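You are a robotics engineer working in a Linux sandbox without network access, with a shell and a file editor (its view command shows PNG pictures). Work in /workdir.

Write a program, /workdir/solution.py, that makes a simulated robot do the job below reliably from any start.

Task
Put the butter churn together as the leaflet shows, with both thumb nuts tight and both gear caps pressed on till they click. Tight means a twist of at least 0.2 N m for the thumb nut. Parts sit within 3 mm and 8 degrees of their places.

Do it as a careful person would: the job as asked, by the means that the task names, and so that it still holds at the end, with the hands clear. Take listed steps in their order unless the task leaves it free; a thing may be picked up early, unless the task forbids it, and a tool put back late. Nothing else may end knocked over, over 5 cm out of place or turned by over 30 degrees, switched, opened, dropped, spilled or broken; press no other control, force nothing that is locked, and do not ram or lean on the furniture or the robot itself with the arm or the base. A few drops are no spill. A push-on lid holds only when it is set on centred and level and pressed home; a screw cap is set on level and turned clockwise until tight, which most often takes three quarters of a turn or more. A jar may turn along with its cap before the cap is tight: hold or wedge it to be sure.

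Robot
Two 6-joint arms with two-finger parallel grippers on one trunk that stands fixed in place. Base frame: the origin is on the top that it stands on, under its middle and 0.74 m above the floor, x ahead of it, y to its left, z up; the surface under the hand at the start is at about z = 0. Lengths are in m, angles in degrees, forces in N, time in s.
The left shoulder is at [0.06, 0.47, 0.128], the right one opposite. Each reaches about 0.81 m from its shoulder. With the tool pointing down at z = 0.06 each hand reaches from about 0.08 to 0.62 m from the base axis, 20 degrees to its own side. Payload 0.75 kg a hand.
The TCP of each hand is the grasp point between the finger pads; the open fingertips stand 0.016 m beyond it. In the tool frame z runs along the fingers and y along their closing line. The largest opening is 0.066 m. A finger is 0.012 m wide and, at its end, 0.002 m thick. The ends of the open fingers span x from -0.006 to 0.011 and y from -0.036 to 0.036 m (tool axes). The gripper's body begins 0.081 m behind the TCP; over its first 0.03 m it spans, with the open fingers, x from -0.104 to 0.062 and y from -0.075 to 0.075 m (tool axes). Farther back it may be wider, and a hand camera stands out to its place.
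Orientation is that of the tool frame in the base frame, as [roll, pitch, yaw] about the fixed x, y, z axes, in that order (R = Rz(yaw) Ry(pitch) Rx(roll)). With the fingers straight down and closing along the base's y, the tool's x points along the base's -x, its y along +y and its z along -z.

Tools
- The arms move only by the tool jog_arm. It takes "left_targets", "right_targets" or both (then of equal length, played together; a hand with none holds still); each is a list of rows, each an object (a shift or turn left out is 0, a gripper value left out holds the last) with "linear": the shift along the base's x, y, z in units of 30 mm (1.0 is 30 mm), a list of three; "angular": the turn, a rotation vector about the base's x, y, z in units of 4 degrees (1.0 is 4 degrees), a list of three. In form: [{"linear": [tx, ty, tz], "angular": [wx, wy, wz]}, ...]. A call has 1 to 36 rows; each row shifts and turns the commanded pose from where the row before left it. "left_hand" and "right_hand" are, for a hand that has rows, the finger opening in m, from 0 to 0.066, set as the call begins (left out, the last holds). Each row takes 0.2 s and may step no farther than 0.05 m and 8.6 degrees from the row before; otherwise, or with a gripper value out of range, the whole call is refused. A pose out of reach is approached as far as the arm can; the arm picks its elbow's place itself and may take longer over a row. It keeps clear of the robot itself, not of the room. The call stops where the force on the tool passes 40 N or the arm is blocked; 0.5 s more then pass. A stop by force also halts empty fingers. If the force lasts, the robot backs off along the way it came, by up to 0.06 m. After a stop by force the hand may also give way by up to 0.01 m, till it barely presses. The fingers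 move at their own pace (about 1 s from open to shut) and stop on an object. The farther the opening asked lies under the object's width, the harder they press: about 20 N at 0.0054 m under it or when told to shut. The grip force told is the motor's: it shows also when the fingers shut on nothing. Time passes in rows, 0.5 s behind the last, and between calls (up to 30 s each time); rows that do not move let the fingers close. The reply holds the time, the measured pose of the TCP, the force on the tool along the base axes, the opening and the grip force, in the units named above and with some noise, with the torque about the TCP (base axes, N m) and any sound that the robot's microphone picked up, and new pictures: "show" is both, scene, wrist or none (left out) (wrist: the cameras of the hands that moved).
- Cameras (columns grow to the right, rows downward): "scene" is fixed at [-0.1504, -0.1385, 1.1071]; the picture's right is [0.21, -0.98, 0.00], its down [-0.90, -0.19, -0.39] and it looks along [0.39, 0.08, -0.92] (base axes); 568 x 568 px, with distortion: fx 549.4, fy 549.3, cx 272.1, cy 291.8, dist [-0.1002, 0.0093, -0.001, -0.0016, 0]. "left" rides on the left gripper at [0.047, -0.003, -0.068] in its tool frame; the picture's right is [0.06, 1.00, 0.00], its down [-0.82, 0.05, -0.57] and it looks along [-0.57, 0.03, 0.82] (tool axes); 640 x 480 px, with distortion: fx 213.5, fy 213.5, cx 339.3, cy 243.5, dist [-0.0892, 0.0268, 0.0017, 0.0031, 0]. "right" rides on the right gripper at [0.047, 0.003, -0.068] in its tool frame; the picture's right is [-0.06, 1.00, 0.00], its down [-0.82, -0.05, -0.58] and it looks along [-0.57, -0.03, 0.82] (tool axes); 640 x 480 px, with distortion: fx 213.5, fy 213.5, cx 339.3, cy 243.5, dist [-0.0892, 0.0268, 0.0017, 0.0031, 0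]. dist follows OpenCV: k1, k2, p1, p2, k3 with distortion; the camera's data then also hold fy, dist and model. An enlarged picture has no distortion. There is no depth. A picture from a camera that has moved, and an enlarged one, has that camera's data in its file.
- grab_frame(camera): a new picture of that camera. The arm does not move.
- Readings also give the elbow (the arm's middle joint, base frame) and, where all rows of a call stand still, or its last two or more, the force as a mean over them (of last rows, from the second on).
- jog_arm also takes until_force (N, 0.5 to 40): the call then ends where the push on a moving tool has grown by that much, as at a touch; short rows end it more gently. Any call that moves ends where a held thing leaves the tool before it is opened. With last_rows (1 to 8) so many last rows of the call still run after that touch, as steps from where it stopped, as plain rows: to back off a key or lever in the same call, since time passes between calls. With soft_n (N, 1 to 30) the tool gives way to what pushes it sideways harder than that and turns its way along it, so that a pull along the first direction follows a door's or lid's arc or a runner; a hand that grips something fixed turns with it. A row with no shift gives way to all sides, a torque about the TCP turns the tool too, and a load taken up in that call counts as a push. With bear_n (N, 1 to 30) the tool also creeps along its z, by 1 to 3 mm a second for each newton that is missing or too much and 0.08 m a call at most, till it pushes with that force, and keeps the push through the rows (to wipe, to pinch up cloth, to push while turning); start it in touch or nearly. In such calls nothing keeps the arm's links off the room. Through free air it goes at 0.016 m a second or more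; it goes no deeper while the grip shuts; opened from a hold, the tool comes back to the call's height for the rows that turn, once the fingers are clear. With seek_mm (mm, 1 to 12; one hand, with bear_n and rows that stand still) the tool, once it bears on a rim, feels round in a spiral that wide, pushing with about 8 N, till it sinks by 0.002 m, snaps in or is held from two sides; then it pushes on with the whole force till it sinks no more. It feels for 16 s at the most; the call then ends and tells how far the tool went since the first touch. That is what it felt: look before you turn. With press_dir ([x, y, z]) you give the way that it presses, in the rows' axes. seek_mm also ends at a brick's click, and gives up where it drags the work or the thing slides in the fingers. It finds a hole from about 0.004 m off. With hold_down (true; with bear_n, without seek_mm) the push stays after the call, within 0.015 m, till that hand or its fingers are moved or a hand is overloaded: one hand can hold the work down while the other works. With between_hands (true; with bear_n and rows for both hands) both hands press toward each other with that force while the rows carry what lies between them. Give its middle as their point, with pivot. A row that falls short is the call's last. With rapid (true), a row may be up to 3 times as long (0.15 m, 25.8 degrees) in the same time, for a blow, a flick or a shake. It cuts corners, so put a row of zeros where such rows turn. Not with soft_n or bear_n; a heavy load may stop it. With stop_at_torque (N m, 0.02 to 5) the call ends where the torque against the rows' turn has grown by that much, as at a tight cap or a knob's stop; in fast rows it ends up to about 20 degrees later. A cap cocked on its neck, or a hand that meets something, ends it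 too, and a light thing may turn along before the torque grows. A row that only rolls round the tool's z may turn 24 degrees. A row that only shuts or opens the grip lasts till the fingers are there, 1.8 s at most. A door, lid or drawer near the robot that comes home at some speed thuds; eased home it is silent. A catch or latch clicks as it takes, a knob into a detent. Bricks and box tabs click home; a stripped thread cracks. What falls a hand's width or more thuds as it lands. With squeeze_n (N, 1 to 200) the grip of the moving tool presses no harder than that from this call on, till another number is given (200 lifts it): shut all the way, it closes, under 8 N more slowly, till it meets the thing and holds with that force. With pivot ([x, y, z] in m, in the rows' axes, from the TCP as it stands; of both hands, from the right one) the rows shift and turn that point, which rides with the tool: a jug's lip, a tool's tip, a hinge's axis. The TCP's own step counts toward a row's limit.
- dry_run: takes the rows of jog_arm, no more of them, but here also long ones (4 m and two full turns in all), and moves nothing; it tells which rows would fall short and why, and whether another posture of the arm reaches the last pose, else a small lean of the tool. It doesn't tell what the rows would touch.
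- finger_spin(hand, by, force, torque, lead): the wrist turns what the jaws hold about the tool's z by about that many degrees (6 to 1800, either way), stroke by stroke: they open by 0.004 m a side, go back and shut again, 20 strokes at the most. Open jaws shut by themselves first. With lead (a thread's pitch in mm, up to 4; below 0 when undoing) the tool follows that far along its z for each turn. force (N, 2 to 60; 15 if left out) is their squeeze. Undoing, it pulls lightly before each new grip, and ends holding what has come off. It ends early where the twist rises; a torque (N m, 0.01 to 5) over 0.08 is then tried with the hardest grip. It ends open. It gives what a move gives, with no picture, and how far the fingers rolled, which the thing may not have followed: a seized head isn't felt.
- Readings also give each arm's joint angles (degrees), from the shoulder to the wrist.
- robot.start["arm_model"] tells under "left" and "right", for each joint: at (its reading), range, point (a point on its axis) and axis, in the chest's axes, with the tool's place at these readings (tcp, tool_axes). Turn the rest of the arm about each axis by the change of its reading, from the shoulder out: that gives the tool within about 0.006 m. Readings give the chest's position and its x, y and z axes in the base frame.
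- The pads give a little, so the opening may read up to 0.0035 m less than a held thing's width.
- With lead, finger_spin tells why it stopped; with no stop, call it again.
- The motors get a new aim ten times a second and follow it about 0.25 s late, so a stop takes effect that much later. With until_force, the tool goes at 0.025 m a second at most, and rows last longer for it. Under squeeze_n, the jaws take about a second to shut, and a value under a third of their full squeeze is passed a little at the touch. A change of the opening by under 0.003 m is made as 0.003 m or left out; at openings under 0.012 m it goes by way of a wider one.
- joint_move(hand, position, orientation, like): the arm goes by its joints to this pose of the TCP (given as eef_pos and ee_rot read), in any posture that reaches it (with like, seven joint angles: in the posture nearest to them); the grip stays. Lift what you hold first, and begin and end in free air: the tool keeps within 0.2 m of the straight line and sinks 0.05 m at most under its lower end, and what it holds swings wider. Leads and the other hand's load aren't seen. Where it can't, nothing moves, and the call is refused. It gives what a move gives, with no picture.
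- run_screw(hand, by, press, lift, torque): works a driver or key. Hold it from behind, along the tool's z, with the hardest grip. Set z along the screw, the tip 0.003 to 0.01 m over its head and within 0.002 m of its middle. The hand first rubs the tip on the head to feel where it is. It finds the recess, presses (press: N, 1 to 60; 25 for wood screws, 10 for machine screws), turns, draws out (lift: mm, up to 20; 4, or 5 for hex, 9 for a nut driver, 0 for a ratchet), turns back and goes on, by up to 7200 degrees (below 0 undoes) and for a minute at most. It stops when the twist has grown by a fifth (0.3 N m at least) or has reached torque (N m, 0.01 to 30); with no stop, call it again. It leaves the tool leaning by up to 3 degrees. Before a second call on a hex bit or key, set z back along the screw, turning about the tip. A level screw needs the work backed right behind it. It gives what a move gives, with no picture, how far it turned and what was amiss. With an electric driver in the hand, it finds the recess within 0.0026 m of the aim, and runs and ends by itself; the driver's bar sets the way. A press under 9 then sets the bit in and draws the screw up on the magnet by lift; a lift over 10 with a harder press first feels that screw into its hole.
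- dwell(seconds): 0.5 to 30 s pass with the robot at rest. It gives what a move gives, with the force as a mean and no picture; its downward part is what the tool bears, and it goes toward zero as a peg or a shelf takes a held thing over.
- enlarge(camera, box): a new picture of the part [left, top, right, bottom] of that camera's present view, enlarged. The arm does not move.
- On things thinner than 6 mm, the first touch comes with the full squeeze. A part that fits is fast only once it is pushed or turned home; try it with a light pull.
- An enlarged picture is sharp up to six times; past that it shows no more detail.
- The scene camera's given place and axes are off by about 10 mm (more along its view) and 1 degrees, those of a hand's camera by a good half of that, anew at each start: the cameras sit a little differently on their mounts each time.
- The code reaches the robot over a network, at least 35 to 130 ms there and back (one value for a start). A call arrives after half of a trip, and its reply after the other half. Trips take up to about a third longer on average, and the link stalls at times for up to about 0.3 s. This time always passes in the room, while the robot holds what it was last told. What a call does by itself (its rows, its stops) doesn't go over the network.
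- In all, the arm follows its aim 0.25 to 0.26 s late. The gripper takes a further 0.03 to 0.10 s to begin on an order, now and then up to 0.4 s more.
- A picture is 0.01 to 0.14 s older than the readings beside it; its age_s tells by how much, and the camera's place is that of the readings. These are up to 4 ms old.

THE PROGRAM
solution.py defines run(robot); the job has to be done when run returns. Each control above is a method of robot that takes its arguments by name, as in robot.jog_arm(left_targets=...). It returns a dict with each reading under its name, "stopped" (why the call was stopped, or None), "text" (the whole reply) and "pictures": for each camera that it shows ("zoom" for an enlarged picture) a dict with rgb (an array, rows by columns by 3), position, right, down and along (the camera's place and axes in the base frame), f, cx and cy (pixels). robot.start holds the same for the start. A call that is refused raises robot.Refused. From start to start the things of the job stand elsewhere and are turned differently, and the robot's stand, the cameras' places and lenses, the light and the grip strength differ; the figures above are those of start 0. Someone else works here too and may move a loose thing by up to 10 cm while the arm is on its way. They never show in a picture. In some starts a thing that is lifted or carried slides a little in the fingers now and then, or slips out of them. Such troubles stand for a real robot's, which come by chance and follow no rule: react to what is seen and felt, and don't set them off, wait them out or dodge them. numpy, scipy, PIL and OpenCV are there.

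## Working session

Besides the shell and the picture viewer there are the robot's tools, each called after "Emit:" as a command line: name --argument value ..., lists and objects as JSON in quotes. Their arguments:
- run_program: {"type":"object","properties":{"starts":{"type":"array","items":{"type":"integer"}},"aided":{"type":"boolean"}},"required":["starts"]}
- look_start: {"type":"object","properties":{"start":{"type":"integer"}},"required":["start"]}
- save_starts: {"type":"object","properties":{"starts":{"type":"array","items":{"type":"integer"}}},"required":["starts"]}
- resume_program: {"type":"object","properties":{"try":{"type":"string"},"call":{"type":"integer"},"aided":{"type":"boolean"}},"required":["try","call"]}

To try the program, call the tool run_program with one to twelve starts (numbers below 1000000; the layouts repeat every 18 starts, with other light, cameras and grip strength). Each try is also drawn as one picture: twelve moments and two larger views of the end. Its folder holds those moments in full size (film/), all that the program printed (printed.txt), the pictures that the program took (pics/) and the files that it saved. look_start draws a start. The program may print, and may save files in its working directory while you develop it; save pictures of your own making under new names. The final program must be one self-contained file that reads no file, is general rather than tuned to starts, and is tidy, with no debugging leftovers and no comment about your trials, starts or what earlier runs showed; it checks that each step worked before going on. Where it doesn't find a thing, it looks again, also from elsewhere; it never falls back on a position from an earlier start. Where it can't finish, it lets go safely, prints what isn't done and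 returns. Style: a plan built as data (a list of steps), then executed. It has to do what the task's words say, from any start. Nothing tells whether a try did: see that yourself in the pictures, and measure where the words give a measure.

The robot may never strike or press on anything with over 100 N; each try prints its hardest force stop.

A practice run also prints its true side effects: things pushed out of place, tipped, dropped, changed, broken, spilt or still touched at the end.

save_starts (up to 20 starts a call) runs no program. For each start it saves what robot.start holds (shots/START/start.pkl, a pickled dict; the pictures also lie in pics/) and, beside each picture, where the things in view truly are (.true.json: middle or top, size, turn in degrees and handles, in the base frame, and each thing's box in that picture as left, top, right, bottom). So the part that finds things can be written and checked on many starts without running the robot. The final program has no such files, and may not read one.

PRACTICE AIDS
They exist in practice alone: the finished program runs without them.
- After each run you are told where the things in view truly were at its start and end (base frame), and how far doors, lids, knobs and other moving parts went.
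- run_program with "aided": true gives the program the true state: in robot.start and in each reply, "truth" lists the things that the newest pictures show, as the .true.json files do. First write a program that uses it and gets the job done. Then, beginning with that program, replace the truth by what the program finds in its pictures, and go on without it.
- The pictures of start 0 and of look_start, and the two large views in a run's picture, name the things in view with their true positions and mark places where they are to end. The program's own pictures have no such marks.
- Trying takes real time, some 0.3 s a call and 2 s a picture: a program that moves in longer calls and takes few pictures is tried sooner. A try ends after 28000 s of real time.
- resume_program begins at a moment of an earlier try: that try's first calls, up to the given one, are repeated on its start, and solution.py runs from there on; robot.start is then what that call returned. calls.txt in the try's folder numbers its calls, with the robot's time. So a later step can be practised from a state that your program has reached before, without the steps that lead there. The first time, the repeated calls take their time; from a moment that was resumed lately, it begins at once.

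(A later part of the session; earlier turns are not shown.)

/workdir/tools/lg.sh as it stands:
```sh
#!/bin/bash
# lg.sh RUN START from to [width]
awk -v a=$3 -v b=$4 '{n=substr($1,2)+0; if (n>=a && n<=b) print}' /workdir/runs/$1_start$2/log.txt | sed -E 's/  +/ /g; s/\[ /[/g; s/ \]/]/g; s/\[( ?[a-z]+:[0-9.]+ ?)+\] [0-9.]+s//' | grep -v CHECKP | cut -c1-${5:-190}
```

Emit:
run_program --starts '[55,56,73,74,80,81,82,83,87,88]' --aided true

```text
start 55: the program ran to its end; ended at 504 s after 393 calls; force stops 0; side effects: none; picture: runs/036_start55/film.png
truly, at the start (base frame, m): churn stand middle [0.325, -0.051, 0.072], turned -86.0 degrees; dasher shaft middle [0.413, 0.32, 0.081], turned -90.0 degrees; churn paddle middle [0.278, 0.298, 0.023], turned -90.0 degrees; churn paddle middle [0.205, 0.177, 0.02], turned 67.0 degrees; paddle spacer middle [0.328, 0.094, 0.012], turned 2.0 degrees; churn lid middle [0.419, -0.336, 0.031], turned -89.0 degrees; shaft bushing middle [0.387, 0.246, 0.02], turned 159.0 degrees; small gear middle [0.451, -0.054, 0.006], turned 40.0 degrees; crank wheel middle [0.219, -0.491, 0.031], turned -148.0 degrees; gear cap middle [0.477, 0.396, 0.007], turned 162.0 degrees; thumb nut middle [0.34, -0.215, 0.019], turned 81.0 degrees; gear cap middle [0.452, 0.269, 0.019], turned 93.0 degrees; thumb nut middle [0.36, -0.484, 0.007], turned 39.0 degrees; dasher board middle [0.338, 0.235, 0.018], turned -90.0 degrees; churn leaflet middle [0.621, -0.059, 0.133], turned -92.0 degrees; lid board middle [0.355, -0.338, 0.006], turned -89.0 degrees
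truly, at the end (base frame, m): churn stand middle [0.325, -0.051, 0.072], turned -86.0 degrees; dasher shaft middle [0.325, -0.052, 0.091], turned -175.0 degrees; churn paddle middle [0.325, -0.052, 0.097], turned -175.0 degrees; churn paddle middle [0.324, -0.051, 0.061], turned 5.0 degrees; paddle spacer middle [0.325, -0.052, 0.079], turned 90.0 degrees; churn lid middle [0.419, -0.336, 0.031], turned -89.0 degrees; shaft bushing middle [0.386, 0.247, 0.02], turned 159.0 degrees; small gear middle [0.451, -0.054, 0.006], turned 40.0 degrees; crank wheel middle [0.219, -0.491, 0.031], turned -148.0 degrees; gear cap middle [0.477, 0.396, 0.007], turned 162.0 degrees; thumb nut middle [0.34, -0.215, 0.019], turned 81.0 degrees; gear cap middle [0.451, 0.271, 0.019], turned 93.0 degrees; thumb nut middle [0.36, -0.484, 0.007], turned 39.0 degrees; blue t-shirt middle [0.338, -0.666, 0.028], its own corners (two of the hem, then the upper outer ends) [[0.275, -0.648, 0.002], [0.304, -0.735, 0.002], [0.334, -0.762, 0.001], [0.294, -0.584, 0.001]], the middle of its top edge [0.438, -0.687, 0.002], 20% lying open; napkin middle [0.383, 0.61, 0.022], its own corners [[0.382, 0.504, 0.001], [0.323, 0.572, 0.001], [0.45, 0.689, 0.001], [0.407, 0.615, 0.043]], 23% lying open; sachet middle [0.138, -0.67, 0.011], turned -90.0 degrees
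end 503.6 s 393 calls

start 56: the program ran to its end; ended at 488 s after 398 calls; force stops 0; side effects: none; picture: runs/036_start56/film.png
truly, at the start (base frame, m): churn stand middle [0.325, -0.052, 0.072], turned -80.0 degrees; dasher shaft middle [0.388, 0.329, 0.081], turned -86.0 degrees; churn paddle middle [0.255, 0.298, 0.023], turned -86.0 degrees; churn paddle middle [0.223, 0.167, 0.023], turned 169.0 degrees; paddle spacer middle [0.34, 0.283, 0.019], turned -43.0 degrees; churn lid middle [0.423, -0.315, 0.031], turned -90.0 degrees; shaft bushing middle [0.369, 0.193, 0.02], turned 130.0 degrees; small gear middle [0.234, -0.5, 0.006], turned -171.0 degrees; crank wheel middle [0.242, -0.251, 0.035], turned -112.0 degrees; gear cap middle [0.429, 0.148, 0.019], turned 97.0 degrees; thumb nut middle [0.166, -0.151, 0.007], turned 124.0 degrees; gear cap middle [0.472, 0.355, 0.008], turned -92.0 degrees; thumb nut middle [0.207, -0.435, 0.01], turned -135.0 degrees; dasher board middle [0.319, 0.24, 0.018], turned -86.0 degrees; lid board middle [0.358, -0.315, 0.006], turned -90.0 degrees; churn leaflet middle [0.626, -0.017, 0.133], turned -91.0 degrees
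truly, at the end (base frame, m): churn stand middle [0.325, -0.052, 0.072], turned -80.0 degrees; dasher shaft middle [0.325, -0.052, 0.091], turned -80.0 degrees; churn paddle middle [0.325, -0.052, 0.097], turned -170.0 degrees; churn paddle middle [0.325, -0.052, 0.061], turned 100.0 degrees; paddle spacer middle [0.324, -0.052, 0.079], turned -155.0 degrees; churn lid middle [0.423, -0.315, 0.031], turned -90.0 degrees; shaft bushing middle [0.369, 0.193, 0.02], turned 130.0 degrees; small gear middle [0.234, -0.5, 0.006], turned -171.0 degrees; crank wheel middle [0.242, -0.251, 0.035], turned -112.0 degrees; gear cap middle [0.429, 0.148, 0.019], turned 97.0 degrees; thumb nut middle [0.166, -0.151, 0.007], turned 124.0 degrees; gear cap middle [0.472, 0.355, 0.008], turned -92.0 degrees; thumb nut middle [0.207, -0.435, 0.01], turned -135.0 degrees; blue t-shirt middle [0.338, -0.666, 0.028], its own corners (two of the hem, then the upper outer ends) [[0.275, -0.648, 0.002], [0.304, -0.735, 0.002], [0.334, -0.762, 0.001], [0.294, -0.584, 0.001]], the middle of its top edge [0.438, -0.687, 0.002], 20% lying open; napkin middle [0.383, 0.61, 0.022], its own corners [[0.381, 0.504, 0.001], [0.323, 0.572, 0.001], [0.449, 0.689, 0.001], [0.407, 0.615, 0.043]], 23% lying open; sachet middle [0.138, -0.67, 0.011], turned -90.0 degrees
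end 488.2 s 398 calls

start 73: the program ran to its end; ended at 546 s after 410 calls; force stops 0; side effects: none; picture: runs/036_start73/film.png
truly, at the start (base frame, m): churn stand middle [0.325, -0.051, 0.072], turned -86.0 degrees; dasher shaft middle [0.413, 0.32, 0.081], turned -90.0 degrees; churn paddle middle [0.278, 0.298, 0.023], turned -90.0 degrees; churn paddle middle [0.205, 0.177, 0.02], turned 67.0 degrees; paddle spacer middle [0.328, 0.094, 0.012], turned 2.0 degrees; churn lid middle [0.419, -0.336, 0.031], turned -89.0 degrees; shaft bushing middle [0.387, 0.246, 0.02], turned 159.0 degrees; small gear middle [0.451, -0.054, 0.006], turned 40.0 degrees; crank wheel middle [0.219, -0.491, 0.031], turned -148.0 degrees; gear cap middle [0.477, 0.396, 0.007], turned 162.0 degrees; thumb nut middle [0.34, -0.215, 0.019], turned 81.0 degrees; gear cap middle [0.452, 0.269, 0.019], turned 93.0 degrees; thumb nut middle [0.36, -0.484, 0.007], turned 39.0 degrees; dasher board middle [0.338, 0.235, 0.018], turned -90.0 degrees; churn leaflet middle [0.621, -0.059, 0.133], turned -92.0 degrees; lid board middle [0.355, -0.338, 0.006], turned -89.0 degrees
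truly, at the end (base frame, m): churn stand middle [0.325, -0.051, 0.072], turned -86.0 degrees; dasher shaft middle [0.325, -0.051, 0.091], turned -174.0 degrees; churn paddle middle [0.325, -0.052, 0.097], turned -85.0 degrees; churn paddle middle [0.325, -0.051, 0.061], turned 96.0 degrees; paddle spacer middle [0.325, -0.052, 0.079], turned 95.0 degrees; churn lid middle [0.419, -0.336, 0.031], turned -89.0 degrees; shaft bushing middle [0.386, 0.248, 0.02], turned 159.0 degrees; small gear middle [0.451, -0.054, 0.006], turned 40.0 degrees; crank wheel middle [0.219, -0.491, 0.031], turned -148.0 degrees; gear cap middle [0.477, 0.396, 0.007], turned 162.0 degrees; thumb nut middle [0.34, -0.215, 0.019], turned 81.0 degrees; gear cap middle [0.451, 0.271, 0.019], turned 93.0 degrees; thumb nut middle [0.36, -0.484, 0.007], turned 39.0 degrees; blue t-shirt middle [0.338, -0.666, 0.028], its own corners (two of the hem, then the upper outer ends) [[0.275, -0.648, 0.002], [0.304, -0.735, 0.002], [0.334, -0.762, 0.001], [0.294, -0.584, 0.001]], the middle of its top edge [0.438, -0.687, 0.002], 20% lying open; napkin middle [0.383, 0.61, 0.022], its own corners [[0.381, 0.504, 0.001], [0.323, 0.572, 0.001], [0.449, 0.689, 0.001], [0.407, 0.615, 0.043]], 23% lying open; sachet middle [0.138, -0.67, 0.011], turned -90.0 degrees
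end 545.7 s 410 calls

start 74: the program ran to its end; ended at 606 s after 490 calls; force stops 0; side effects: none; picture: runs/036_start74/film.png
truly, at the start (base frame, m): churn stand middle [0.325, -0.052, 0.072], turned -80.0 degrees; dasher shaft middle [0.388, 0.329, 0.081], turned -86.0 degrees; churn paddle middle [0.255, 0.298, 0.023], turned -86.0 degrees; churn paddle middle [0.223, 0.167, 0.023], turned 169.0 degrees; paddle spacer middle [0.34, 0.283, 0.019], turned -43.0 degrees; churn lid middle [0.423, -0.315, 0.031], turned -90.0 degrees; shaft bushing middle [0.369, 0.193, 0.02], turned 130.0 degrees; small gear middle [0.234, -0.5, 0.006], turned -171.0 degrees; crank wheel middle [0.242, -0.251, 0.035], turned -112.0 degrees; gear cap middle [0.429, 0.148, 0.019], turned 97.0 degrees; thumb nut middle [0.166, -0.151, 0.007], turned 124.0 degrees; gear cap middle [0.472, 0.355, 0.008], turned -92.0 degrees; thumb nut middle [0.207, -0.435, 0.01], turned -135.0 degrees; dasher board middle [0.319, 0.24, 0.018], turned -86.0 degrees; lid board middle [0.358, -0.315, 0.006], turned -90.0 degrees; churn leaflet middle [0.626, -0.017, 0.133], turned -91.0 degrees
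truly, at the end (base frame, m): churn stand middle [0.325, -0.052, 0.072], turned -80.0 degrees; dasher shaft middle [0.325, -0.052, 0.091], turned -79.0 degrees; churn paddle middle [0.325, -0.052, 0.097], turned -169.0 degrees; churn paddle middle [0.325, -0.052, 0.061], turned 101.0 degrees; paddle spacer middle [0.324, -0.053, 0.079], turned -17.0 degrees; churn lid middle [0.423, -0.315, 0.031], turned -90.0 degrees; shaft bushing middle [0.368, 0.193, 0.02], turned 130.0 degrees; small gear middle [0.234, -0.5, 0.006], turned -171.0 degrees; crank wheel middle [0.242, -0.251, 0.035], turned -112.0 degrees; gear cap middle [0.429, 0.148, 0.019], turned 97.0 degrees; thumb nut middle [0.166, -0.151, 0.007], turned 124.0 degrees; gear cap middle [0.472, 0.355, 0.008], turned -92.0 degrees; thumb nut middle [0.207, -0.435, 0.01], turned -135.0 degrees; napkin middle [0.383, 0.61, 0.022], its own corners [[0.381, 0.504, 0.001], [0.323, 0.572, 0.001], [0.449, 0.689, 0.001], [0.407, 0.615, 0.043]], 23% lying open; blue t-shirt middle [0.338, -0.666, 0.028], its own corners (two of the hem, then the upper outer ends) [[0.275, -0.648, 0.002], [0.304, -0.735, 0.002], [0.334, -0.762, 0.001], [0.294, -0.584, 0.001]], the middle of its top edge [0.438, -0.687, 0.002], 20% lying open; sachet middle [0.138, -0.67, 0.011], turned -90.0 degrees
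305s setback (slide the spacer onto the shaft): the spacer is not where it was seen
end 606.1 s 490 calls

start 80: the program ran to its end; ended at 750 s after 590 calls; force stops 0; side effects: none; picture: runs/036_start80/film.png
truly, at the start (base frame, m): churn stand middle [0.318, -0.04, 0.072], turned -90.0 degrees; dasher shaft middle [0.399, 0.33, 0.081], turned -92.0 degrees; churn paddle middle [0.263, 0.314, 0.023], turned -92.0 degrees; churn paddle middle [0.258, 0.188, 0.023], turned -92.0 degrees; paddle spacer middle [0.205, 0.07, 0.007], turned 173.0 degrees; churn lid middle [0.445, -0.347, 0.031], turned 178.0 degrees; shaft bushing middle [0.185, 0.18, 0.008], turned 7.0 degrees; small gear middle [0.085, -0.289, 0.006], turned -67.0 degrees; crank wheel middle [0.193, -0.22, 0.031], turned 154.0 degrees; gear cap middle [0.451, 0.192, 0.007], turned 149.0 degrees; thumb nut middle [0.363, -0.167, 0.007], turned 97.0 degrees; gear cap middle [0.419, 0.04, 0.007], turned 156.0 degrees; thumb nut middle [0.18, -0.118, 0.007], turned -13.0 degrees; dasher board middle [0.321, 0.248, 0.018], turned -92.0 degrees; churn leaflet middle [0.608, -0.011, 0.133], turned -91.0 degrees; lid board middle [0.358, -0.315, 0.006], turned -90.0 degrees
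truly, at the end (base frame, m): churn stand middle [0.318, -0.04, 0.072], turned -90.0 degrees; dasher shaft middle [0.318, -0.04, 0.091], turned -178.0 degrees; churn paddle middle [0.318, -0.04, 0.061], turned -89.0 degrees; churn paddle middle [0.318, -0.04, 0.097], turned 92.0 degrees; paddle spacer middle [0.318, -0.041, 0.079], turned 98.0 degrees; churn lid middle [0.445, -0.347, 0.031], turned 178.0 degrees; shaft bushing middle [0.185, 0.18, 0.008], turned 7.0 degrees; small gear middle [0.085, -0.289, 0.006], turned -67.0 degrees; crank wheel middle [0.193, -0.22, 0.031], turned 154.0 degrees; gear cap middle [0.451, 0.192, 0.007], turned 149.0 degrees; thumb nut middle [0.363, -0.167, 0.007], turned 97.0 degrees; gear cap middle [0.419, 0.04, 0.007], turned 156.0 degrees; thumb nut middle [0.18, -0.118, 0.007], turned -13.0 degrees; blue t-shirt middle [0.338, -0.666, 0.028], its own corners (two of the hem, then the upper outer ends) [[0.275, -0.648, 0.002], [0.304, -0.735, 0.002], [0.334, -0.762, 0.001], [0.294, -0.584, 0.001]], the middle of its top edge [0.438, -0.687, 0.002], 20% lying open; napkin middle [0.383, 0.61, 0.022], its own corners [[0.382, 0.504, 0.001], [0.323, 0.572, 0.001], [0.45, 0.689, 0.001], [0.407, 0.615, 0.043]], 23% lying open; sachet middle [0.138, -0.67, 0.011], turned -90.0 degrees
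161s setback (slide a paddle onto the shaft): the paddle is not in the fingers
258s setback (slide a paddle onto the shaft): the paddle has tipped in the fingers
438s setback (slide the spacer onto the shaft): the fingers met something beside the spacer
469s setback (slide the spacer onto the shaft): the fingers met something beside the spacer
597s setback (slide the other paddle onto the shaft): the paddle has tipped in the fingers
end 749.9 s 590 calls

start 81: the program ran to its end; ended at 499 s after 417 calls; force stops 0; side effects: none; picture: runs/036_start81/film.png
truly, at the start (base frame, m): churn stand middle [0.318, -0.04, 0.072], turned -90.0 degrees; dasher shaft middle [0.413, 0.32, 0.081], turned -90.0 degrees; churn paddle middle [0.278, 0.298, 0.023], turned -90.0 degrees; churn paddle middle [0.291, 0.147, 0.023], turned -95.0 degrees; paddle spacer middle [0.203, 0.1, 0.007], turned 159.0 degrees; churn lid middle [0.424, -0.293, 0.031], turned -86.0 degrees; shaft bushing middle [0.37, 0.274, 0.02], turned -142.0 degrees; small gear middle [0.297, -0.192, 0.018], turned -108.0 degrees; crank wheel middle [0.153, -0.307, 0.023], turned 50.0 degrees; gear cap middle [0.474, 0.252, 0.007], turned -101.0 degrees; thumb nut middle [0.224, -0.497, 0.007], turned 25.0 degrees; thumb nut middle [0.309, -0.29, 0.019], turned 95.0 degrees; dasher board middle [0.338, 0.235, 0.018], turned -90.0 degrees; lid board middle [0.358, -0.315, 0.006], turned -90.0 degrees; churn leaflet middle [0.621, -0.022, 0.133], turned -87.0 degrees
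truly, at the end (base frame, m): churn stand middle [0.318, -0.04, 0.072], turned -90.0 degrees; dasher shaft middle [0.318, -0.04, 0.091], turned -90.0 degrees; churn paddle middle [0.318, -0.04, 0.097], turned -180.0 degrees; churn paddle middle [0.318, -0.04, 0.061], turned -179.0 degrees; paddle spacer middle [0.318, -0.041, 0.079], turned 149.0 degrees; churn lid middle [0.424, -0.293, 0.031], turned -86.0 degrees; shaft bushing middle [0.37, 0.274, 0.02], turned -142.0 degrees; small gear middle [0.297, -0.192, 0.018], turned -108.0 degrees; crank wheel middle [0.153, -0.307, 0.023], turned 50.0 degrees; gear cap middle [0.474, 0.252, 0.007], turned -101.0 degrees; thumb nut middle [0.224, -0.497, 0.007], turned 25.0 degrees; gear cap middle [0.471, 0.311, 0.007], turned -147.0 degrees; thumb nut middle [0.309, -0.29, 0.019], turned 95.0 degrees; blue t-shirt middle [0.338, -0.666, 0.028], its own corners (two of the hem, then the upper outer ends) [[0.275, -0.648, 0.002], [0.304, -0.735, 0.002], [0.334, -0.762, 0.001], [0.294, -0.584, 0.001]], the middle of its top edge [0.438, -0.687, 0.002], 20% lying open; napkin middle [0.383, 0.61, 0.022], its own corners [[0.382, 0.504, 0.001], [0.323, 0.572, 0.001], [0.45, 0.689, 0.001], [0.407, 0.615, 0.043]], 23% lying open; sachet middle [0.138, -0.67, 0.011], turned -90.0 degrees
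end 498.9 s 417 calls

start 82: the program ran to its end; ended at 529 s after 420 calls; force stops 0; side effects: none; picture: runs/036_start82/film.png
truly, at the start (base frame, m): churn stand middle [0.313, -0.045, 0.072], turned -92.0 degrees; dasher shaft middle [0.413, 0.319, 0.081], turned -91.0 degrees; churn paddle middle [0.278, 0.299, 0.023], turned -91.0 degrees; churn paddle middle [0.231, 0.168, 0.023], turned 49.0 degrees; paddle spacer middle [0.349, 0.164, 0.019], turned 140.0 degrees; churn lid middle [0.453, -0.377, 0.031], turned -169.0 degrees; shaft bushing middle [0.204, 0.057, 0.008], turned -7.0 degrees; small gear middle [0.092, -0.224, 0.006], turned -77.0 degrees; crank wheel middle [0.284, -0.423, 0.035], turned 172.0 degrees; gear cap middle [0.473, -0.002, 0.007], turned -66.0 degrees; thumb nut middle [0.439, -0.226, 0.019], turned 158.0 degrees; gear cap middle [0.205, 0.365, 0.007], turned -159.0 degrees; thumb nut middle [0.164, -0.259, 0.007], turned -17.0 degrees; dasher board middle [0.337, 0.235, 0.018], turned -91.0 degrees; lid board middle [0.358, -0.315, 0.006], turned -90.0 degrees; churn leaflet middle [0.632, -0.035, 0.133], turned -89.0 degrees
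truly, at the end (base frame, m): churn stand middle [0.313, -0.045, 0.072], turned -92.0 degrees; dasher shaft middle [0.313, -0.045, 0.091], turned -92.0 degrees; churn paddle middle [0.313, -0.045, 0.097], turned 178.0 degrees; churn paddle middle [0.313, -0.045, 0.061], turned -2.0 degrees; paddle spacer middle [0.313, -0.045, 0.079], turned 111.0 degrees; churn lid middle [0.453, -0.377, 0.031], turned -169.0 degrees; shaft bushing middle [0.204, 0.057, 0.008], turned -7.0 degrees; small gear middle [0.092, -0.224, 0.006], turned -77.0 degrees; crank wheel middle [0.284, -0.423, 0.035], turned 172.0 degrees; gear cap middle [0.473, -0.002, 0.007], turned -66.0 degrees; thumb nut middle [0.439, -0.226, 0.019], turned 158.0 degrees; gear cap middle [0.205, 0.365, 0.007], turned -159.0 degrees; thumb nut middle [0.164, -0.259, 0.007], turned -17.0 degrees; blue t-shirt middle [0.338, -0.666, 0.028], its own corners (two of the hem, then the upper outer ends) [[0.275, -0.648, 0.002], [0.304, -0.735, 0.002], [0.334, -0.762, 0.001], [0.294, -0.584, 0.001]], the middle of its top edge [0.438, -0.687, 0.002], 20% lying open; napkin middle [0.383, 0.61, 0.022], its own corners [[0.382, 0.504, 0.001], [0.323, 0.572, 0.001], [0.45, 0.689, 0.001], [0.407, 0.615, 0.043]], 23% lying open; sachet middle [0.138, -0.67, 0.011], turned -90.0 degrees
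end 529.3 s 420 calls

start 83: the program ran to its end; ended at 475 s after 409 calls; force stops 0; side effects: none; picture: runs/036_start83/film.png
truly, at the start (base frame, m): churn stand middle [0.315, -0.04, 0.072], turned -92.0 degrees; dasher shaft middle [0.413, 0.32, 0.081], turned -90.0 degrees; churn paddle middle [0.278, 0.298, 0.023], turned -90.0 degrees; churn paddle middle [0.278, 0.172, 0.023], turned -90.0 degrees; paddle spacer middle [0.192, 0.259, 0.007], turned 115.0 degrees; churn lid middle [0.425, -0.37, 0.031], turned -179.0 degrees; shaft bushing middle [0.202, 0.006, 0.008], turned 112.0 degrees; small gear middle [0.254, -0.241, 0.018], turned -132.0 degrees; crank wheel middle [0.158, -0.288, 0.023], turned -23.0 degrees; gear cap middle [0.392, 0.396, 0.007], turned -71.0 degrees; thumb nut middle [0.264, -0.477, 0.007], turned -109.0 degrees; gear cap middle [0.264, 0.396, 0.007], turned 104.0 degrees; thumb nut middle [0.316, -0.191, 0.019], turned 176.0 degrees; dasher board middle [0.338, 0.235, 0.018], turned -90.0 degrees; lid board middle [0.358, -0.315, 0.006], turned -90.0 degrees; churn leaflet middle [0.627, -0.061, 0.133], turned -90.0 degrees
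truly, at the end (base frame, m): churn stand middle [0.315, -0.04, 0.072], turned -92.0 degrees; dasher shaft middle [0.315, -0.041, 0.091], turned -92.0 degrees; churn paddle middle [0.315, -0.041, 0.097], turned -180.0 degrees; churn paddle middle [0.315, -0.041, 0.061], turned 178.0 degrees; paddle spacer middle [0.315, -0.042, 0.079], turned 9.0 degrees; churn lid middle [0.425, -0.37, 0.031], turned -179.0 degrees; shaft bushing middle [0.202, 0.006, 0.008], turned 112.0 degrees; small gear middle [0.254, -0.241, 0.018], turned -132.0 degrees; crank wheel middle [0.158, -0.288, 0.023], turned -23.0 degrees; gear cap middle [0.392, 0.396, 0.007], turned -71.0 degrees; thumb nut middle [0.264, -0.477, 0.007], turned -109.0 degrees; gear cap middle [0.264, 0.396, 0.007], turned 104.0 degrees; thumb nut middle [0.316, -0.191, 0.019], turned 176.0 degrees; blue t-shirt middle [0.338, -0.666, 0.028], its own corners (two of the hem, then the upper outer ends) [[0.275, -0.648, 0.002], [0.304, -0.735, 0.002], [0.334, -0.762, 0.001], [0.294, -0.584, 0.001]], the middle of its top edge [0.438, -0.687, 0.002], 20% lying open; napkin middle [0.383, 0.61, 0.022], its own corners [[0.381, 0.504, 0.001], [0.323, 0.572, 0.001], [0.449, 0.689, 0.001], [0.407, 0.615, 0.043]], 23% lying open; sachet middle [0.138, -0.67, 0.011], turned -90.0 degrees
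end 474.6 s 409 calls

start 87: the program ran to its end; ended at 767 s after 571 calls; force stops 0; side effects: none; picture: runs/036_start87/film.png
truly, at the start (base frame, m): churn stand middle [0.274, -0.056, 0.072], turned -85.0 degrees; dasher shaft middle [0.358, 0.305, 0.081], turned -91.0 degrees; churn paddle middle [0.222, 0.285, 0.023], turned -91.0 degrees; churn paddle middle [0.097, 0.145, 0.011], turned 40.0 degrees; paddle spacer middle [0.312, 0.184, 0.019], turned 34.0 degrees; churn lid middle [0.404, -0.379, 0.031], turned -10.0 degrees; shaft bushing middle [0.262, 0.098, 0.02], turned -84.0 degrees; small gear middle [0.29, -0.239, 0.018], turned -5.0 degrees; crank wheel middle [0.209, -0.498, 0.023], turned -119.0 degrees; gear cap middle [0.389, 0.237, 0.019], turned 62.0 degrees; thumb nut middle [0.261, -0.329, 0.019], turned 75.0 degrees; gear cap middle [0.381, 0.078, 0.008], turned 178.0 degrees; thumb nut middle [0.396, -0.207, 0.019], turned 107.0 degrees; churn leaflet middle [0.575, -0.052, 0.133], turned -91.0 degrees; dasher board middle [0.282, 0.221, 0.018], turned -91.0 degrees; lid board middle [0.308, -0.315, 0.006], turned -90.0 degrees
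truly, at the end (base frame, m): churn stand middle [0.274, -0.056, 0.072], turned -85.0 degrees; dasher shaft middle [0.273, -0.056, 0.091], turned -176.0 degrees; churn paddle middle [0.273, -0.057, 0.061], turned -86.0 degrees; churn paddle middle [0.273, -0.057, 0.097], turned -175.0 degrees; paddle spacer middle [0.273, -0.056, 0.079], turned 104.0 degrees; churn lid middle [0.404, -0.379, 0.031], turned -10.0 degrees; shaft bushing middle [0.262, 0.099, 0.02], turned -83.0 degrees; small gear middle [0.29, -0.239, 0.018], turned -5.0 degrees; crank wheel middle [0.209, -0.498, 0.023], turned -119.0 degrees; gear cap middle [0.387, 0.239, 0.019], turned 63.0 degrees; thumb nut middle [0.261, -0.329, 0.019], turned 75.0 degrees; gear cap middle [0.381, 0.078, 0.008], turned 178.0 degrees; thumb nut middle [0.396, -0.207, 0.019], turned 107.0 degrees; blue t-shirt middle [0.288, -0.666, 0.028], its own corners (two of the hem, then the upper outer ends) [[0.225, -0.648, 0.002], [0.254, -0.735, 0.002], [0.284, -0.762, 0.001], [0.244, -0.584, 0.001]], the middle of its top edge [0.388, -0.687, 0.002], 20% lying open; napkin middle [0.333, 0.61, 0.022], its own corners [[0.331, 0.504, 0.001], [0.273, 0.572, 0.001], [0.399, 0.689, 0.001], [0.357, 0.615, 0.043]], 23% lying open; sachet middle [0.088, -0.67, 0.011], turned -90.0 degrees
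148s setback (slide a paddle onto the shaft): the paddle is not where it was seen
244s setback (slide a paddle onto the shaft): a part slipped out of the left hand
562s setback (slide the other paddle onto the shaft): a part slipped out of the left hand
end 766.5 s 571 calls

start 88: the program ran to its end; ended at 495 s after 409 calls; force stops 0; side effects: none; picture: runs/036_start88/film.png
truly, at the start (base frame, m): churn stand middle [0.303, -0.047, 0.072], turned -77.0 degrees; dasher shaft middle [0.402, 0.326, 0.081], turned -91.0 degrees; churn paddle middle [0.267, 0.307, 0.023], turned -91.0 degrees; churn paddle middle [0.187, 0.162, 0.019], turned 38.0 degrees; paddle spacer middle [0.364, 0.347, 0.019], turned -151.0 degrees; churn lid middle [0.451, -0.417, 0.031], turned -156.0 degrees; shaft bushing middle [0.33, 0.196, 0.02], turned -91.0 degrees; small gear middle [0.126, -0.12, 0.006], turned -179.0 degrees; crank wheel middle [0.244, -0.369, 0.035], turned -123.0 degrees; gear cap middle [0.403, 0.283, 0.019], turned 60.0 degrees; thumb nut middle [0.203, -0.468, 0.007], turned -3.0 degrees; gear cap middle [0.484, 0.327, 0.007], turned 66.0 degrees; thumb nut middle [0.41, -0.203, 0.019], turned -107.0 degrees; dasher board middle [0.326, 0.243, 0.018], turned -91.0 degrees; churn leaflet middle [0.621, -0.031, 0.133], turned -90.0 degrees; lid board middle [0.358, -0.315, 0.006], turned -90.0 degrees
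truly, at the end (base frame, m): churn stand middle [0.303, -0.047, 0.072], turned -77.0 degrees; dasher shaft middle [0.303, -0.048, 0.091], turned -166.0 degrees; churn paddle middle [0.303, -0.048, 0.097], turned 105.0 degrees; churn paddle middle [0.303, -0.048, 0.061], turned 103.0 degrees; paddle spacer middle [0.303, -0.048, 0.079], turned -140.0 degrees; churn lid middle [0.451, -0.417, 0.031], turned -156.0 degrees; shaft bushing middle [0.33, 0.196, 0.02], turned -91.0 degrees; small gear middle [0.126, -0.12, 0.006], turned -179.0 degrees; crank wheel middle [0.244, -0.369, 0.035], turned -123.0 degrees; gear cap middle [0.403, 0.284, 0.019], turned 60.0 degrees; thumb nut middle [0.203, -0.468, 0.007], turned -3.0 degrees; gear cap middle [0.484, 0.327, 0.007], turned 66.0 degrees; thumb nut middle [0.41, -0.203, 0.019], turned -107.0 degrees; blue t-shirt middle [0.338, -0.666, 0.028], its own corners (two of the hem, then the upper outer ends) [[0.275, -0.648, 0.002], [0.304, -0.735, 0.002], [0.334, -0.762, 0.001], [0.294, -0.584, 0.001]], the middle of its top edge [0.438, -0.687, 0.002], 20% lying open; napkin middle [0.383, 0.61, 0.022], its own corners [[0.381, 0.504, 0.001], [0.323, 0.572, 0.001], [0.449, 0.689, 0.001], [0.407, 0.615, 0.043]], 23% lying open; sachet middle [0.138, -0.67, 0.011], turned -90.0 degrees
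end 495.3 s 409 calls
```

```bash
cd /workdir; tools/lg.sh 036 80 100 500 200 | grep -v 'fit churn\|fit fitted' | sed -E 's/rot \[[^]]*\] //' | cut -c1-200 | head -90
```

```text
[105 156s] approach 13.0 in 5: off [0.4 0.6 12.6] F [-0.1 -0.9 0.5] open 40.6
[108 159s] sink -0.2 True in 3: off [0.9 -0.4 -1.6] F [-0.2 0. 1.2] open 40.6 behind 0.6
[110 161s] ## setback (slide a paddle onto the shaft): the paddle is not in the fingers
[142 198s] calib 0.71 [array([-0.4, 0.7, -0.6, 2.1, 0.6, 1.9]), array([-2. , -0.3, -0. , 7.2, 0.4, 0.3])] 5s
[142 198s] fit find_stand churn s=0.44 n=1896 d= [-1.7 1.1 0.4 0.1 -0.1 -0.6] at [316.2 -33.8 -0.2] yaw -90 tilt 0.1
[142 198s] things stand [316. -34. 72.] | shaft [316. -33. 91.] | pacer [205. 74. 9.] | addle [261. 317. 23.] | addle [345. 230. 24.] 11s
[142 198s] STEP 1 slide a paddle onto the shaft
[142 198s] WAY paddle [345. 230. 24.] left cost 24.0 jaws 40 pick az 40 slant 10 slack 40 | end az 135 slant 10 slack 14 at [316. -33. 78.] 0.7s
[148 226s] loose paddle s=0.67 n=331 d= [1.5 -1.5 -0.3 0.6 1.2 0.5] mid [346.9 228.6 22.8] yaw -4 tilt 1 TRUE [346. 227. 23.] foot 12 yaw -94 tilt 0 
[148 226s] WAY paddle [347. 229. 23.] left cost 24.0 jaws 40 pick az 41 slant 10 slack 39 | end az 135 slant 10 slack 14 at [316. -33. 78.] 0.6s
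[155 235s] approach 13.3 in 6: off [-0.1 -0.2 13.6] F [0.5 0. 1.] open 40.7
[158 237s] sink -0.2 True in 3: off [-0.3 -0.5 -0.7] F [-0.6 -0.5 1.4] open 40.7 behind 0.3
[161 240s] load paddle s=0.68 n=112 d= [-0.4 -0.2 -0.6 0.8 -0.6 -0.4] mid [346.6 227.6 22.3] yaw -5 tilt 1 open 23.3 grip 32.8 TRUE [345. 227. 23.] foot 12 yaw -95 tilt 0 
[165 252s] load paddle s=0.67 n=111 d= [-0.6 -0.6 -0.7 -2.8 2.6 0.] mid [314.7 -27.7 198.8] yaw 91 tilt 3 open 23.0 grip 33.3 TRUE [312. -31. 200.] foot 186 yaw 1 tilt 4 
[171 258s] load paddle s=0.63 n=111 d= [-0.4 -0.4 0. -1. 0.9 0.1] mid [308.2 -10.9 194.1] yaw 93 tilt 2 open 22.9 grip 33.3 TRUE [305. -14. 195.] foot 181 yaw 3 tilt 3 
[171 258s] ## setback (slide a paddle onto the shaft): the paddle has tipped in the fingers
[175 269s] load paddle s=0.73 n=111 d= [-0.1 -0. 0.2 0.3 -0.1 0.1] mid [347.2 229.5 73.9] yaw -4 tilt 2 open 22.9 grip 33.4 TRUE [346. 228. 74.] foot 61 yaw -94 tilt 2 
[181 274s] approach 24.0 in 6: off [-0.7 -0.2 24.2] F [1.1 -0.7 0.2] open 22.9
[186 278s] sink 6.0 True in 5: off [-1.1 0.7 4.9] F [-0.3 -0.3 0.9] open 22.9 behind 0.0
[189 280s] sink -8.0 False in 3: off [0.2 -0.8 -0.9] F [-0.2 0.5 9.] open 22.9 behind 2.8
[192 283s] STEP 1 slide a paddle onto the shaft
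[192 283s] WAY paddle [261. 317. 23.] FERRY left cost 7.4 jaws 40 pick az -136 slant 4 slack 26 | end az -90 slant 0 slack 27 at [150. 6. 0.] 1.6s
[198 294s] loose paddle s=0.79 n=256 d= [0.6 -1.5 -1.5 -1.5 4.6 -0.1] mid [262.9 316.1 23.6] yaw -2 tilt 1 TRUE [261. 314. 23.] foot 12 yaw -92 tilt 0 
[198 294s] WAY paddle [263. 316. 24.] FERRY left cost 7.2 jaws 40 pick az -137 slant 1 slack 27 | end az -90 slant 0 slack 27 at [150. 6. 0.] 1.6s
[204 304s] approach 13.5 in 5: off [-0.2 0.9 14.2] F [0.3 -0.4 0.7] open 39.8
[207 306s] sink -0.2 True in 3: off [0.9 0.2 -0.6] F [-0.3 -0.3 1.3] open 39.8 behind 1.2
[210 308s] load paddle s=0.83 n=110 d= [0.6 0.4 -0.5 -0.2 0.1 -0.4] mid [263. 318.1 23.1] yaw -2 tilt 1 open 22.9 grip 32.7 TRUE [261. 316. 23.] foot 12 yaw -92 tilt 0 
[213 314s] load paddle s=0.74 n=110 d= [0. 0. -0.1 -0.2 0.1 0.] mid [152.9 4. 57.4] yaw 45 tilt 2 open 22.9 grip 32.9 TRUE [152. 2. 57.] foot 44 yaw -45 tilt 2 
[219 318s] approach 24.0 in 6: off [0. 0.7 24.4] F [-1.2 0.6 0.8] open 22.9
[224 322s] sink 6.0 True in 5: off [0.2 -0.3 5.7] F [-1. -0.5 1.5] open 22.9 behind 0.8
[228 325s] sink -8.0 False in 4: off [1.1 0.3 0.5] F [0.5 2.4 12.4] open 22.9 behind 6.2
[231 329s] WAY paddle [151. 6. 11.] right cost 11.2 jaws 40 pick az 90 slant 10 slack 30 | end az 49 slant 10 slack 24 at [320. -37. 63.] 0.2s
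[237 345s] loose paddle s=0.58 n=344 d= [3.6 7.9 -1.2 0.5 0. 1.4] mid [148.2 14.4 9.8] yaw 47 tilt 0 TRUE [149. 7. 11.] foot 0 yaw -43 tilt 0 
[237 345s] WAY paddle [148. 14. 10.] right cost 11.2 jaws 40 pick az 92 slant 10 slack 29 | end az 49 slant 10 slack 24 at [320. -37. 63.] 0.2s
[244 354s] approach 13.0 in 6: off [-0.5 0.1 13.] F [0.3 0.8 0.9] open 40.0
[247 356s] sink -0.2 True in 3: off [-0.3 -0.7 -0.4] F [0.2 0.3 1.7] open 40.0 behind 1.0
[250 358s] load paddle s=0.52 n=111 d= [1.4 -2.1 0.5 0.1 0.4 -0.1] mid [147.5 11.3 10.1] yaw -44 tilt 1 open 23.2 grip 33.2 TRUE [149. 4. 11.] foot 0 yaw -44 tilt 0 
[253 364s] load paddle s=0.68 n=112 d= [0.2 0.1 -0. 0.2 -0.3 -0.1] mid [317.9 -30.2 203.] yaw -86 tilt 2 open 23.2 grip 33.6 TRUE [320. -38. 204.] foot 191 yaw -86 tilt 2 
[259 369s] load paddle s=0.64 n=112 d= [0. 0.1 -0.1 0.2 -0.1 -0.1] mid [316. -38.1 199.4] yaw -88 tilt 1 open 23.0 grip 32.7 TRUE [318. -45. 200.] foot 189 yaw -88 tilt 0 
[265 374s] approach 110.0 in 6: off [-0.5 -0.1 110.9] F [0.3 0.9 1.4] open 23.0
[270 378s] sink 102.0 True in 5: off [-1. 0.1 98.7] F [0. 1.6 0.6] open 23.0 behind 0.0
[296 397s] sink 14.0 True in 26: off [-0.2 0.4 13.1] F [-0.5 0.1 1.7] open 23.0 behind 1.0
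[297 398s] square? shaft 1.4 load 1.4
[297 398s] SQUARE load yaw 1.4 F [-0.2 -0.4 0.3]
[304 406s] INSPECT paddle height -0.1 miss [0.9 -0.4 -0.1] TRUE [318. -40. 61.] foot 50 yaw -89 tilt 0 TRUE [318. -40. 72.] foot 0 yaw -90 tilt 0
[304 406s] ## done: slide a paddle onto the shaft
[304 406s] STEP 2 slide the spacer onto the shaft
[304 406s] WAY spacer [205. 74. 9.] right cost 12.6 jaws 40 pick az 48 slant 11 slack 18 | end az 46 slant 10 slack 24 at [316. -32. 83.] 2.5s
[309 419s] loose spacer s=0.63 n=234 d= [-1.2 3.4 -1.4 -1.1 0. -8.] mid [203.4 77. 5.8] yaw -5 tilt 0 TRUE [205. 70. 7.] foot 0 yaw 173 tilt 0 
[309 419s] WAY spacer [203. 77. 6.] right cost 13.0 jaws 40 pick az 105 slant 10 slack 16 | end az 46 slant 10 slack 24 at [316. -32. 83.] 2.6s
[322 435s] approach 15.1 in 12: off [0.7 -1. 14.9] F [-0.9 -1.8 -0.5] open 40.0
[325 438s] sink -0.2 False in 3: off [1.3 1.5 10.1] F [0.6 1.2 2.4] open 40.0 behind 10.4
[325 438s] ## setback (slide the spacer onto the shaft): the fingers met something beside the spacer
[327 440s] STEP 2 slide the spacer onto the shaft
[327 440s] WAY spacer [203. 77. 6.] right cost 13.0 jaws 40 pick az 45 slant 10 slack 16 | end az 46 slant 10 slack 24 at [316. -32. 83.] 2.9s
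[332 450s] loose spacer s=0.66 n=241 d= [0.1 0.4 -1.6 0.9 0. -5.7] mid [203.5 77.3 5.5] yaw -6 tilt 1 TRUE [205. 70. 7.] foot 0 yaw 173 tilt 0 
[332 450s] WAY spacer [204. 77. 5.] right cost 13.4 jaws 40 pick az 45 slant 11 slack 17 | end az 46 slant 10 slack 24 at [316. -32. 83.] 3.1s
[346 466s] approach 15.2 in 13: off [0.6 -3.8 15.4] F [0.8 -0.2 -1.6] open 40.0
[350 469s] sink -0.2 False in 4: off [0.5 1.3 9.8] F [0.3 -0.3 1.1] open 40.0 behind 14.1
[350 469s] ## setback (slide the spacer onto the shaft): the fingers met something beside the spacer
[352 472s] STEP 2 slide the spacer onto the shaft
[352 472s] WAY spacer [204. 77. 5.] right cost 14.4 jaws 40 pick az 15 slant 11 slack 14 | end az 46 slant 10 slack 24 at [316. -32. 83.] 3.2s
[357 481s] loose spacer s=0.59 n=249 d= [-0.1 0. -1.5 -1.6 -0.7 -7.7] mid [203.3 77.6 5.6] yaw -8 tilt 1 TRUE [205. 70. 7.] foot 0 yaw 173 tilt 0 
[357 481s] WAY spacer [203. 78. 6.] right cost 13.9 jaws 40 pick az 135 slant 9 slack 13 | end az 46 slant 10 slack 24 at [316. -32. 83.] 2.8s
[361 493s] approach 15.2 in 3: off [0.5 -0.8 14.5] F [-0.4 -2.5 1.] open 40.0
[364 496s] sink -0.2 True in 3: off [3.3 -1.1 -1.5] F [1. 0.6 1.8] open 40.0 behind 1.1
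[367 498s] load spacer s=0.63 n=101 d= [1.8 0. 0.8 1. 0.7 0.] mid [203.5 77.3 6.4] yaw 0 tilt 0 open 22.0 grip 32.9 TRUE [204. 70. 7.] foot 0 yaw 172 tilt 0 
[370 504s] load spacer s=0.60 n=100 d= [-0. 0.1 -0.1 0.1 0. -0.] mid [314.3 -26.2 202.5] yaw -73 tilt 3 open 22.0 grip 32.8 TRUE [316. -33. 203.] foot 195 yaw 99 tilt 2 
[376 510s] load spacer s=0.59 n=100 d= [0. -0. -0. -0.1 0.1 -0.] mid [314. -34.3 191.8] yaw -74 tilt 0 open 22.0 grip 32.5 TRUE [316. -41. 192.] foot 185 yaw 98 tilt 0 
[394 524s] approach 88.0 in 18: off [-0.2 0.6 86.4] F [0. -1.2 -0.5] open 22.0
[398 527s] sink 80.0 True in 4: off [-0.2 0.6 79.5] F [2.6 3.8 1.4] open 22.0 behind 0.4
[419 543s] sink 12.0 True in 21: off [0.3 -0.7 11.4] F [-0.2 1.9 1.] open 22.0 behind 0.0
[427 551s] INSPECT spacer height 2.6 miss [-0.2 -0.5 2.6] TRUE [318. -41. 79.] foot 72 yaw 98 tilt 0 TRUE [318. -40. 72.] foot 0 yaw -90 tilt 0
[427 551s] ## done: slide the spacer onto the shaft
[427 551s] STEP 3 slide the other paddle onto the shaft
[427 551s] WAY paddle [347. 228. 22.] left cost 19.3 jaws 40 pick az -49 slant 10 slack 35 | end az 137 slant 10 slack 13 at [316. -33. 85.] 0.6s
[433 566s] loose paddle s=0.77 n=301 d= [-3.4 3. -0.1 -0.1 0.1 -1.4] mid [344. 230.9 23.] yaw -5 tilt 0 TRUE [344. 228. 23.] foot 12 yaw -96 tilt 0 
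[433 566s] WAY paddle [344. 231. 23.] left cost 19.3 jaws 40 pick az -50 slant 10 slack 36 | end az 137 slant 10 slack 13 at [316. -33. 85.] 0.6s
[440 576s] approach 13.3 in 6: off [-0.2 0.3 13.8] F [0.3 -0.7 1.] open 39.8
[443 578s] sink -0.2 True in 3: off [-0.7 0.3 -1.3] F [0.1 0.4 1.2] open 39.8 behind 0.0
[446 580s] load paddle s=0.79 n=118 d= [0. -0.3 -0.3 -0.1 -0.7 0.] mid [343.2 230.7 22.7] yaw -5 tilt 0 open 24.2 grip 33.3 TRUE [342. 229. 23.] foot 12 yaw -96 tilt 0 
[449 590s] load paddle s=0.66 n=112 d= [-1.8 1.6 -0.8 3.4 4.1 -0.6] mid [317.6 -27.2 196.9] yaw -178 tilt 2 open 22.9 grip 33.4 TRUE [314. -30. 198.] foot 184 yaw 92 tilt 3 
[455 597s] load paddle s=0.70 n=112 d= [-0.4 0.7 -0.4 1.8 1.3 0.] mid [304.9 -0. 197.4] yaw -178 tilt 2 open 22.9 grip 32.4 TRUE [302. -3. 198.] foot 183 yaw 91 tilt 3 
[455 597s] ## setback (slide the other paddle onto the shaft): the paddle has tipped in the fingers
[458 605s] load paddle s=0.71 n=111 d= [0. -0. 0.3 -0.3 -0.3 0.3] mid [341. 234.4 71.2] yaw -6 tilt 2 open 22.9 grip 33.1 TRUE [340. 232. 72.] foot 57 yaw -96 tilt 3 
[464 610s] approach 24.0 in 6: off [-0.2 0.6 24.1] F [-0.4 0. 1.3] open 22.9
[469 614s] sink 6.0 True in 5: off [0.1 0.5 5.5] F [0.1 -0.5 1.7] open 22.9 behind 1.0
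[472 616s] sink -8.0 False in 3: off [0.1 -0.2 -1.2] F [0. 1.3 12.3] open 22.9 behind 2.9
[475 620s] STEP 3 slide the other paddle onto the shaft
[475 620s] WAY paddle [344. 231. 22.] FERRY left cost 6.6 jaws 40 pick az 39 slant 0 slack 40 | end az -90 slant 0 slack 27 at [150. 6. 0.] 1.6s
```

```bash
cd /workdir && sed -n '308,366p' runs/036_start80/calls.txt | cut -c1-260; sed -n 1,60p dev/harness.py
```

```text
308 418.8 s jog_arm
309 418.9 s enlarge
310 426.1 s jog_arm
311 426.8 s jog_arm
312 427.6 s jog_arm
313 428.3 s jog_arm
314 429.1 s jog_arm
315 429.8 s jog_arm
316 430.7 s jog_arm
317 431.4 s jog_arm
318 432.2 s jog_arm
319 433.0 s jog_arm
320 433.7 s jog_arm
321 434.5 s jog_arm
322 435.2 s jog_arm
323 436.0 s jog_arm
324 436.8 s jog_arm
325 437.6 s jog_arm
326 438.8 s jog_arm
327 440.2 s jog_arm
328 447.0 s jog_arm
329 448.3 s jog_arm
330 448.3 s enlarge
331 449.7 s jog_arm
332 449.7 s enlarge
333 456.5 s jog_arm
334 457.2 s jog_arm
335 458.0 s jog_arm
336 458.7 s jog_arm
337 459.5 s jog_arm
338 460.2 s jog_arm
339 461.0 s jog_arm
340 461.8 s jog_arm
341 462.5 s jog_arm
342 463.3 s jog_arm
343 464.0 s jog_arm
344 464.8 s jog_arm
345 465.5 s jog_arm
346 466.3 s jog_arm
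347 467.1 s jog_arm
348 467.9 s jog_arm
349 468.7 s jog_arm
350 469.4 s jog_arm
351 470.6 s jog_arm
352 472.0 s jog_arm
353 476.9 s jog_arm
354 478.2 s jog_arm
355 478.2 s enlarge
356 481.1 s jog_arm
357 481.1 s enlarge
358 491.0 s jog_arm
359 491.8 s jog_arm
360 492.6 s jog_arm
361 493.3 s jog_arm
362 494.1 s jog_arm
363 494.8 s jog_arm
364 495.6 s jog_arm
365 496.4 s jog_arm
366 498.1 s jog_arm
import pickle, os, sys, time
np.set_printoptions(precision=2,suppress=True,linewidth=200)
START=int(os.getcwd().split('start')[-1].split('_')[0]) if 'start' in os.getcwd() else -1
DEG=np.array([1,1,1,57.3,57.3,57.3])
class Dev: calls=0; clock=0; n=0; truth={}; shots=[]; base=0
_log=open('log.txt','w',buffering=1) if START>=0 else sys.stdout
_print=print
def log(*a): _print(f'[{Dev.calls} {Dev.clock:.0f}s]',*a,file=_log)
class Proxy:
    def __init__(s,robot): s.r=robot; s.start=robot.start; s.Refused=robot.Refused; s.seen(robot.start)
    def seen(s,r):
        if 'clock' in r: Dev.clock=r['clock']
        if 'left_grip_force' in r: Dev.last=r
        if r.get('truth'): Dev.truth=r['truth']
    def __getattr__(s,name):
        def call(**k):
            Dev.calls+=1; r=getattr(s.r,name)(**k); s.seen(r)
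            extra=[l for l in r['text'].split('\n') if not l.startswith(('clock','left_','right_','chest','truth')) and 'allow a turn' not in l and 'stops so far' not in l and l]
            if 'torque grew' not in (r['stopped'] or '') and (r['stopped'] or (extra and name not in ('enlarge','grab_frame','dry_run'))): log('  >>',name,r['stopped'],' | '.join(extra)[:200])
            return r
        return call
def draw(view,items,screens=(),k=1):
    im=np.ascontiguousarray(view.image.rgb[...,::-1]).copy()
    for j,(shape,place) in enumerate(items):
        t=Trace(view,shape,place,screens,limit=400)
        for p,c in zip(t.pixels,t.contour): cv2.circle(im,tuple((p*16).astype(int).tolist()),14,[(0,255,0),(255,0,255),(255,255,0)][j%3] if c else (0,255,255),-1,cv2.LINE_AA,4)
    return im
def snap(tag,view,items=(),screens=()):
    if START<0: return
    os.makedirs('dbg',exist_ok=True); Dev.n+=1; im=draw(view,items,screens); name=f'{Dev.n:03d}_{Dev.calls}_{tag}'.replace(' ','-')
    cv2.putText(im,name,(3,18),0,0.6,(0,0,0),3); cv2.putText(im,name,(3,18),0,0.6,(255,255,255),1); cv2.imwrite(f'dbg/{name}.jpg',im)
    pic=dict(png=cv2.imencode('.png',view.image.rgb)[1],f=view.focal[0],fy=view.focal[1],cx=view.centre[0],cy=view.centre[1],dist=view.distortion)
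    arm=getattr(view,'arm',None)
    pickle.dump(dict(tag=tag,pic=pic,frame=view.frame,tool=getattr(view,'tool',None),opening=arm.opening if arm else None,places=[p for _,p in items]),open(f'dbg/{name}.pkl','wb'))
def scene_snap(robot,tag,point,radius=60):
    v=View(robot.start['pictures']['scene']) if 'scene' in robot.start.get('pictures',{}) else View(robot.grab_frame(camera='scene')['pictures']['scene'])
    c=v.project(point); h=max(radius*v.scale(point),45); c=np.clip(c,h,567-h)
    snap(tag,View(robot.enlarge(camera='scene',box=np.r_[c-h,c+h].astype(int).tolist())['pictures']['zoom']))
SEATS=[s.seat for s in PLAN]; FULL=list(PLAN)
KINDS={k.name:k for k in list(globals().values()) if isinstance(k,Kind)}
class Packer(pickle.Pickler):
    def persistent_id(s,o):
        if isinstance(o,Kind): return 'K'+o.name
        if isinstance(o,Proxy): return 'R'
        if isinstance(o,Seat): return 'S%d'%SEATS.index(o)
        if isinstance(o,type) and o.__name__ in globals() and globals()[o.__name__] is o and o.__module__==Thing.__module__: return 'C'+o.__name__
def checkpoint(scene,tag):
    Packer(open(f'state_{tag}.pkl','wb')).dump((scene,Dev.calls)); log('CHECKPOINT',tag,'call',Dev.calls)
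def restore(robot,path):
    class U(pickle.Unpickler):
        def persistent_load(s,k): return robot if k=='R' else KINDS[k[1:]] if k[0]=='K' else SEATS[int(k[1:])] if k[0]=='S' else globals()[k[1:]]
    scene,Dev.calls=U(open(path,"rb")).load()
    return scene
NAMES={'dasher shaft':SHAFT,'churn paddle':PADDLE,'paddle spacer':SPACER,'churn lid':LID,'thumb nut':NUT,'shaft bushing':BUSHING,'crank wheel':WHEEL,'small gear':GEAR,'gear cap':CAP}
def true_place(t): return shift(*(1e3*np.array(t['centre'][:2])),1e3*t['foot_top_z'][0])@turn(Z,t['yaw'])
```

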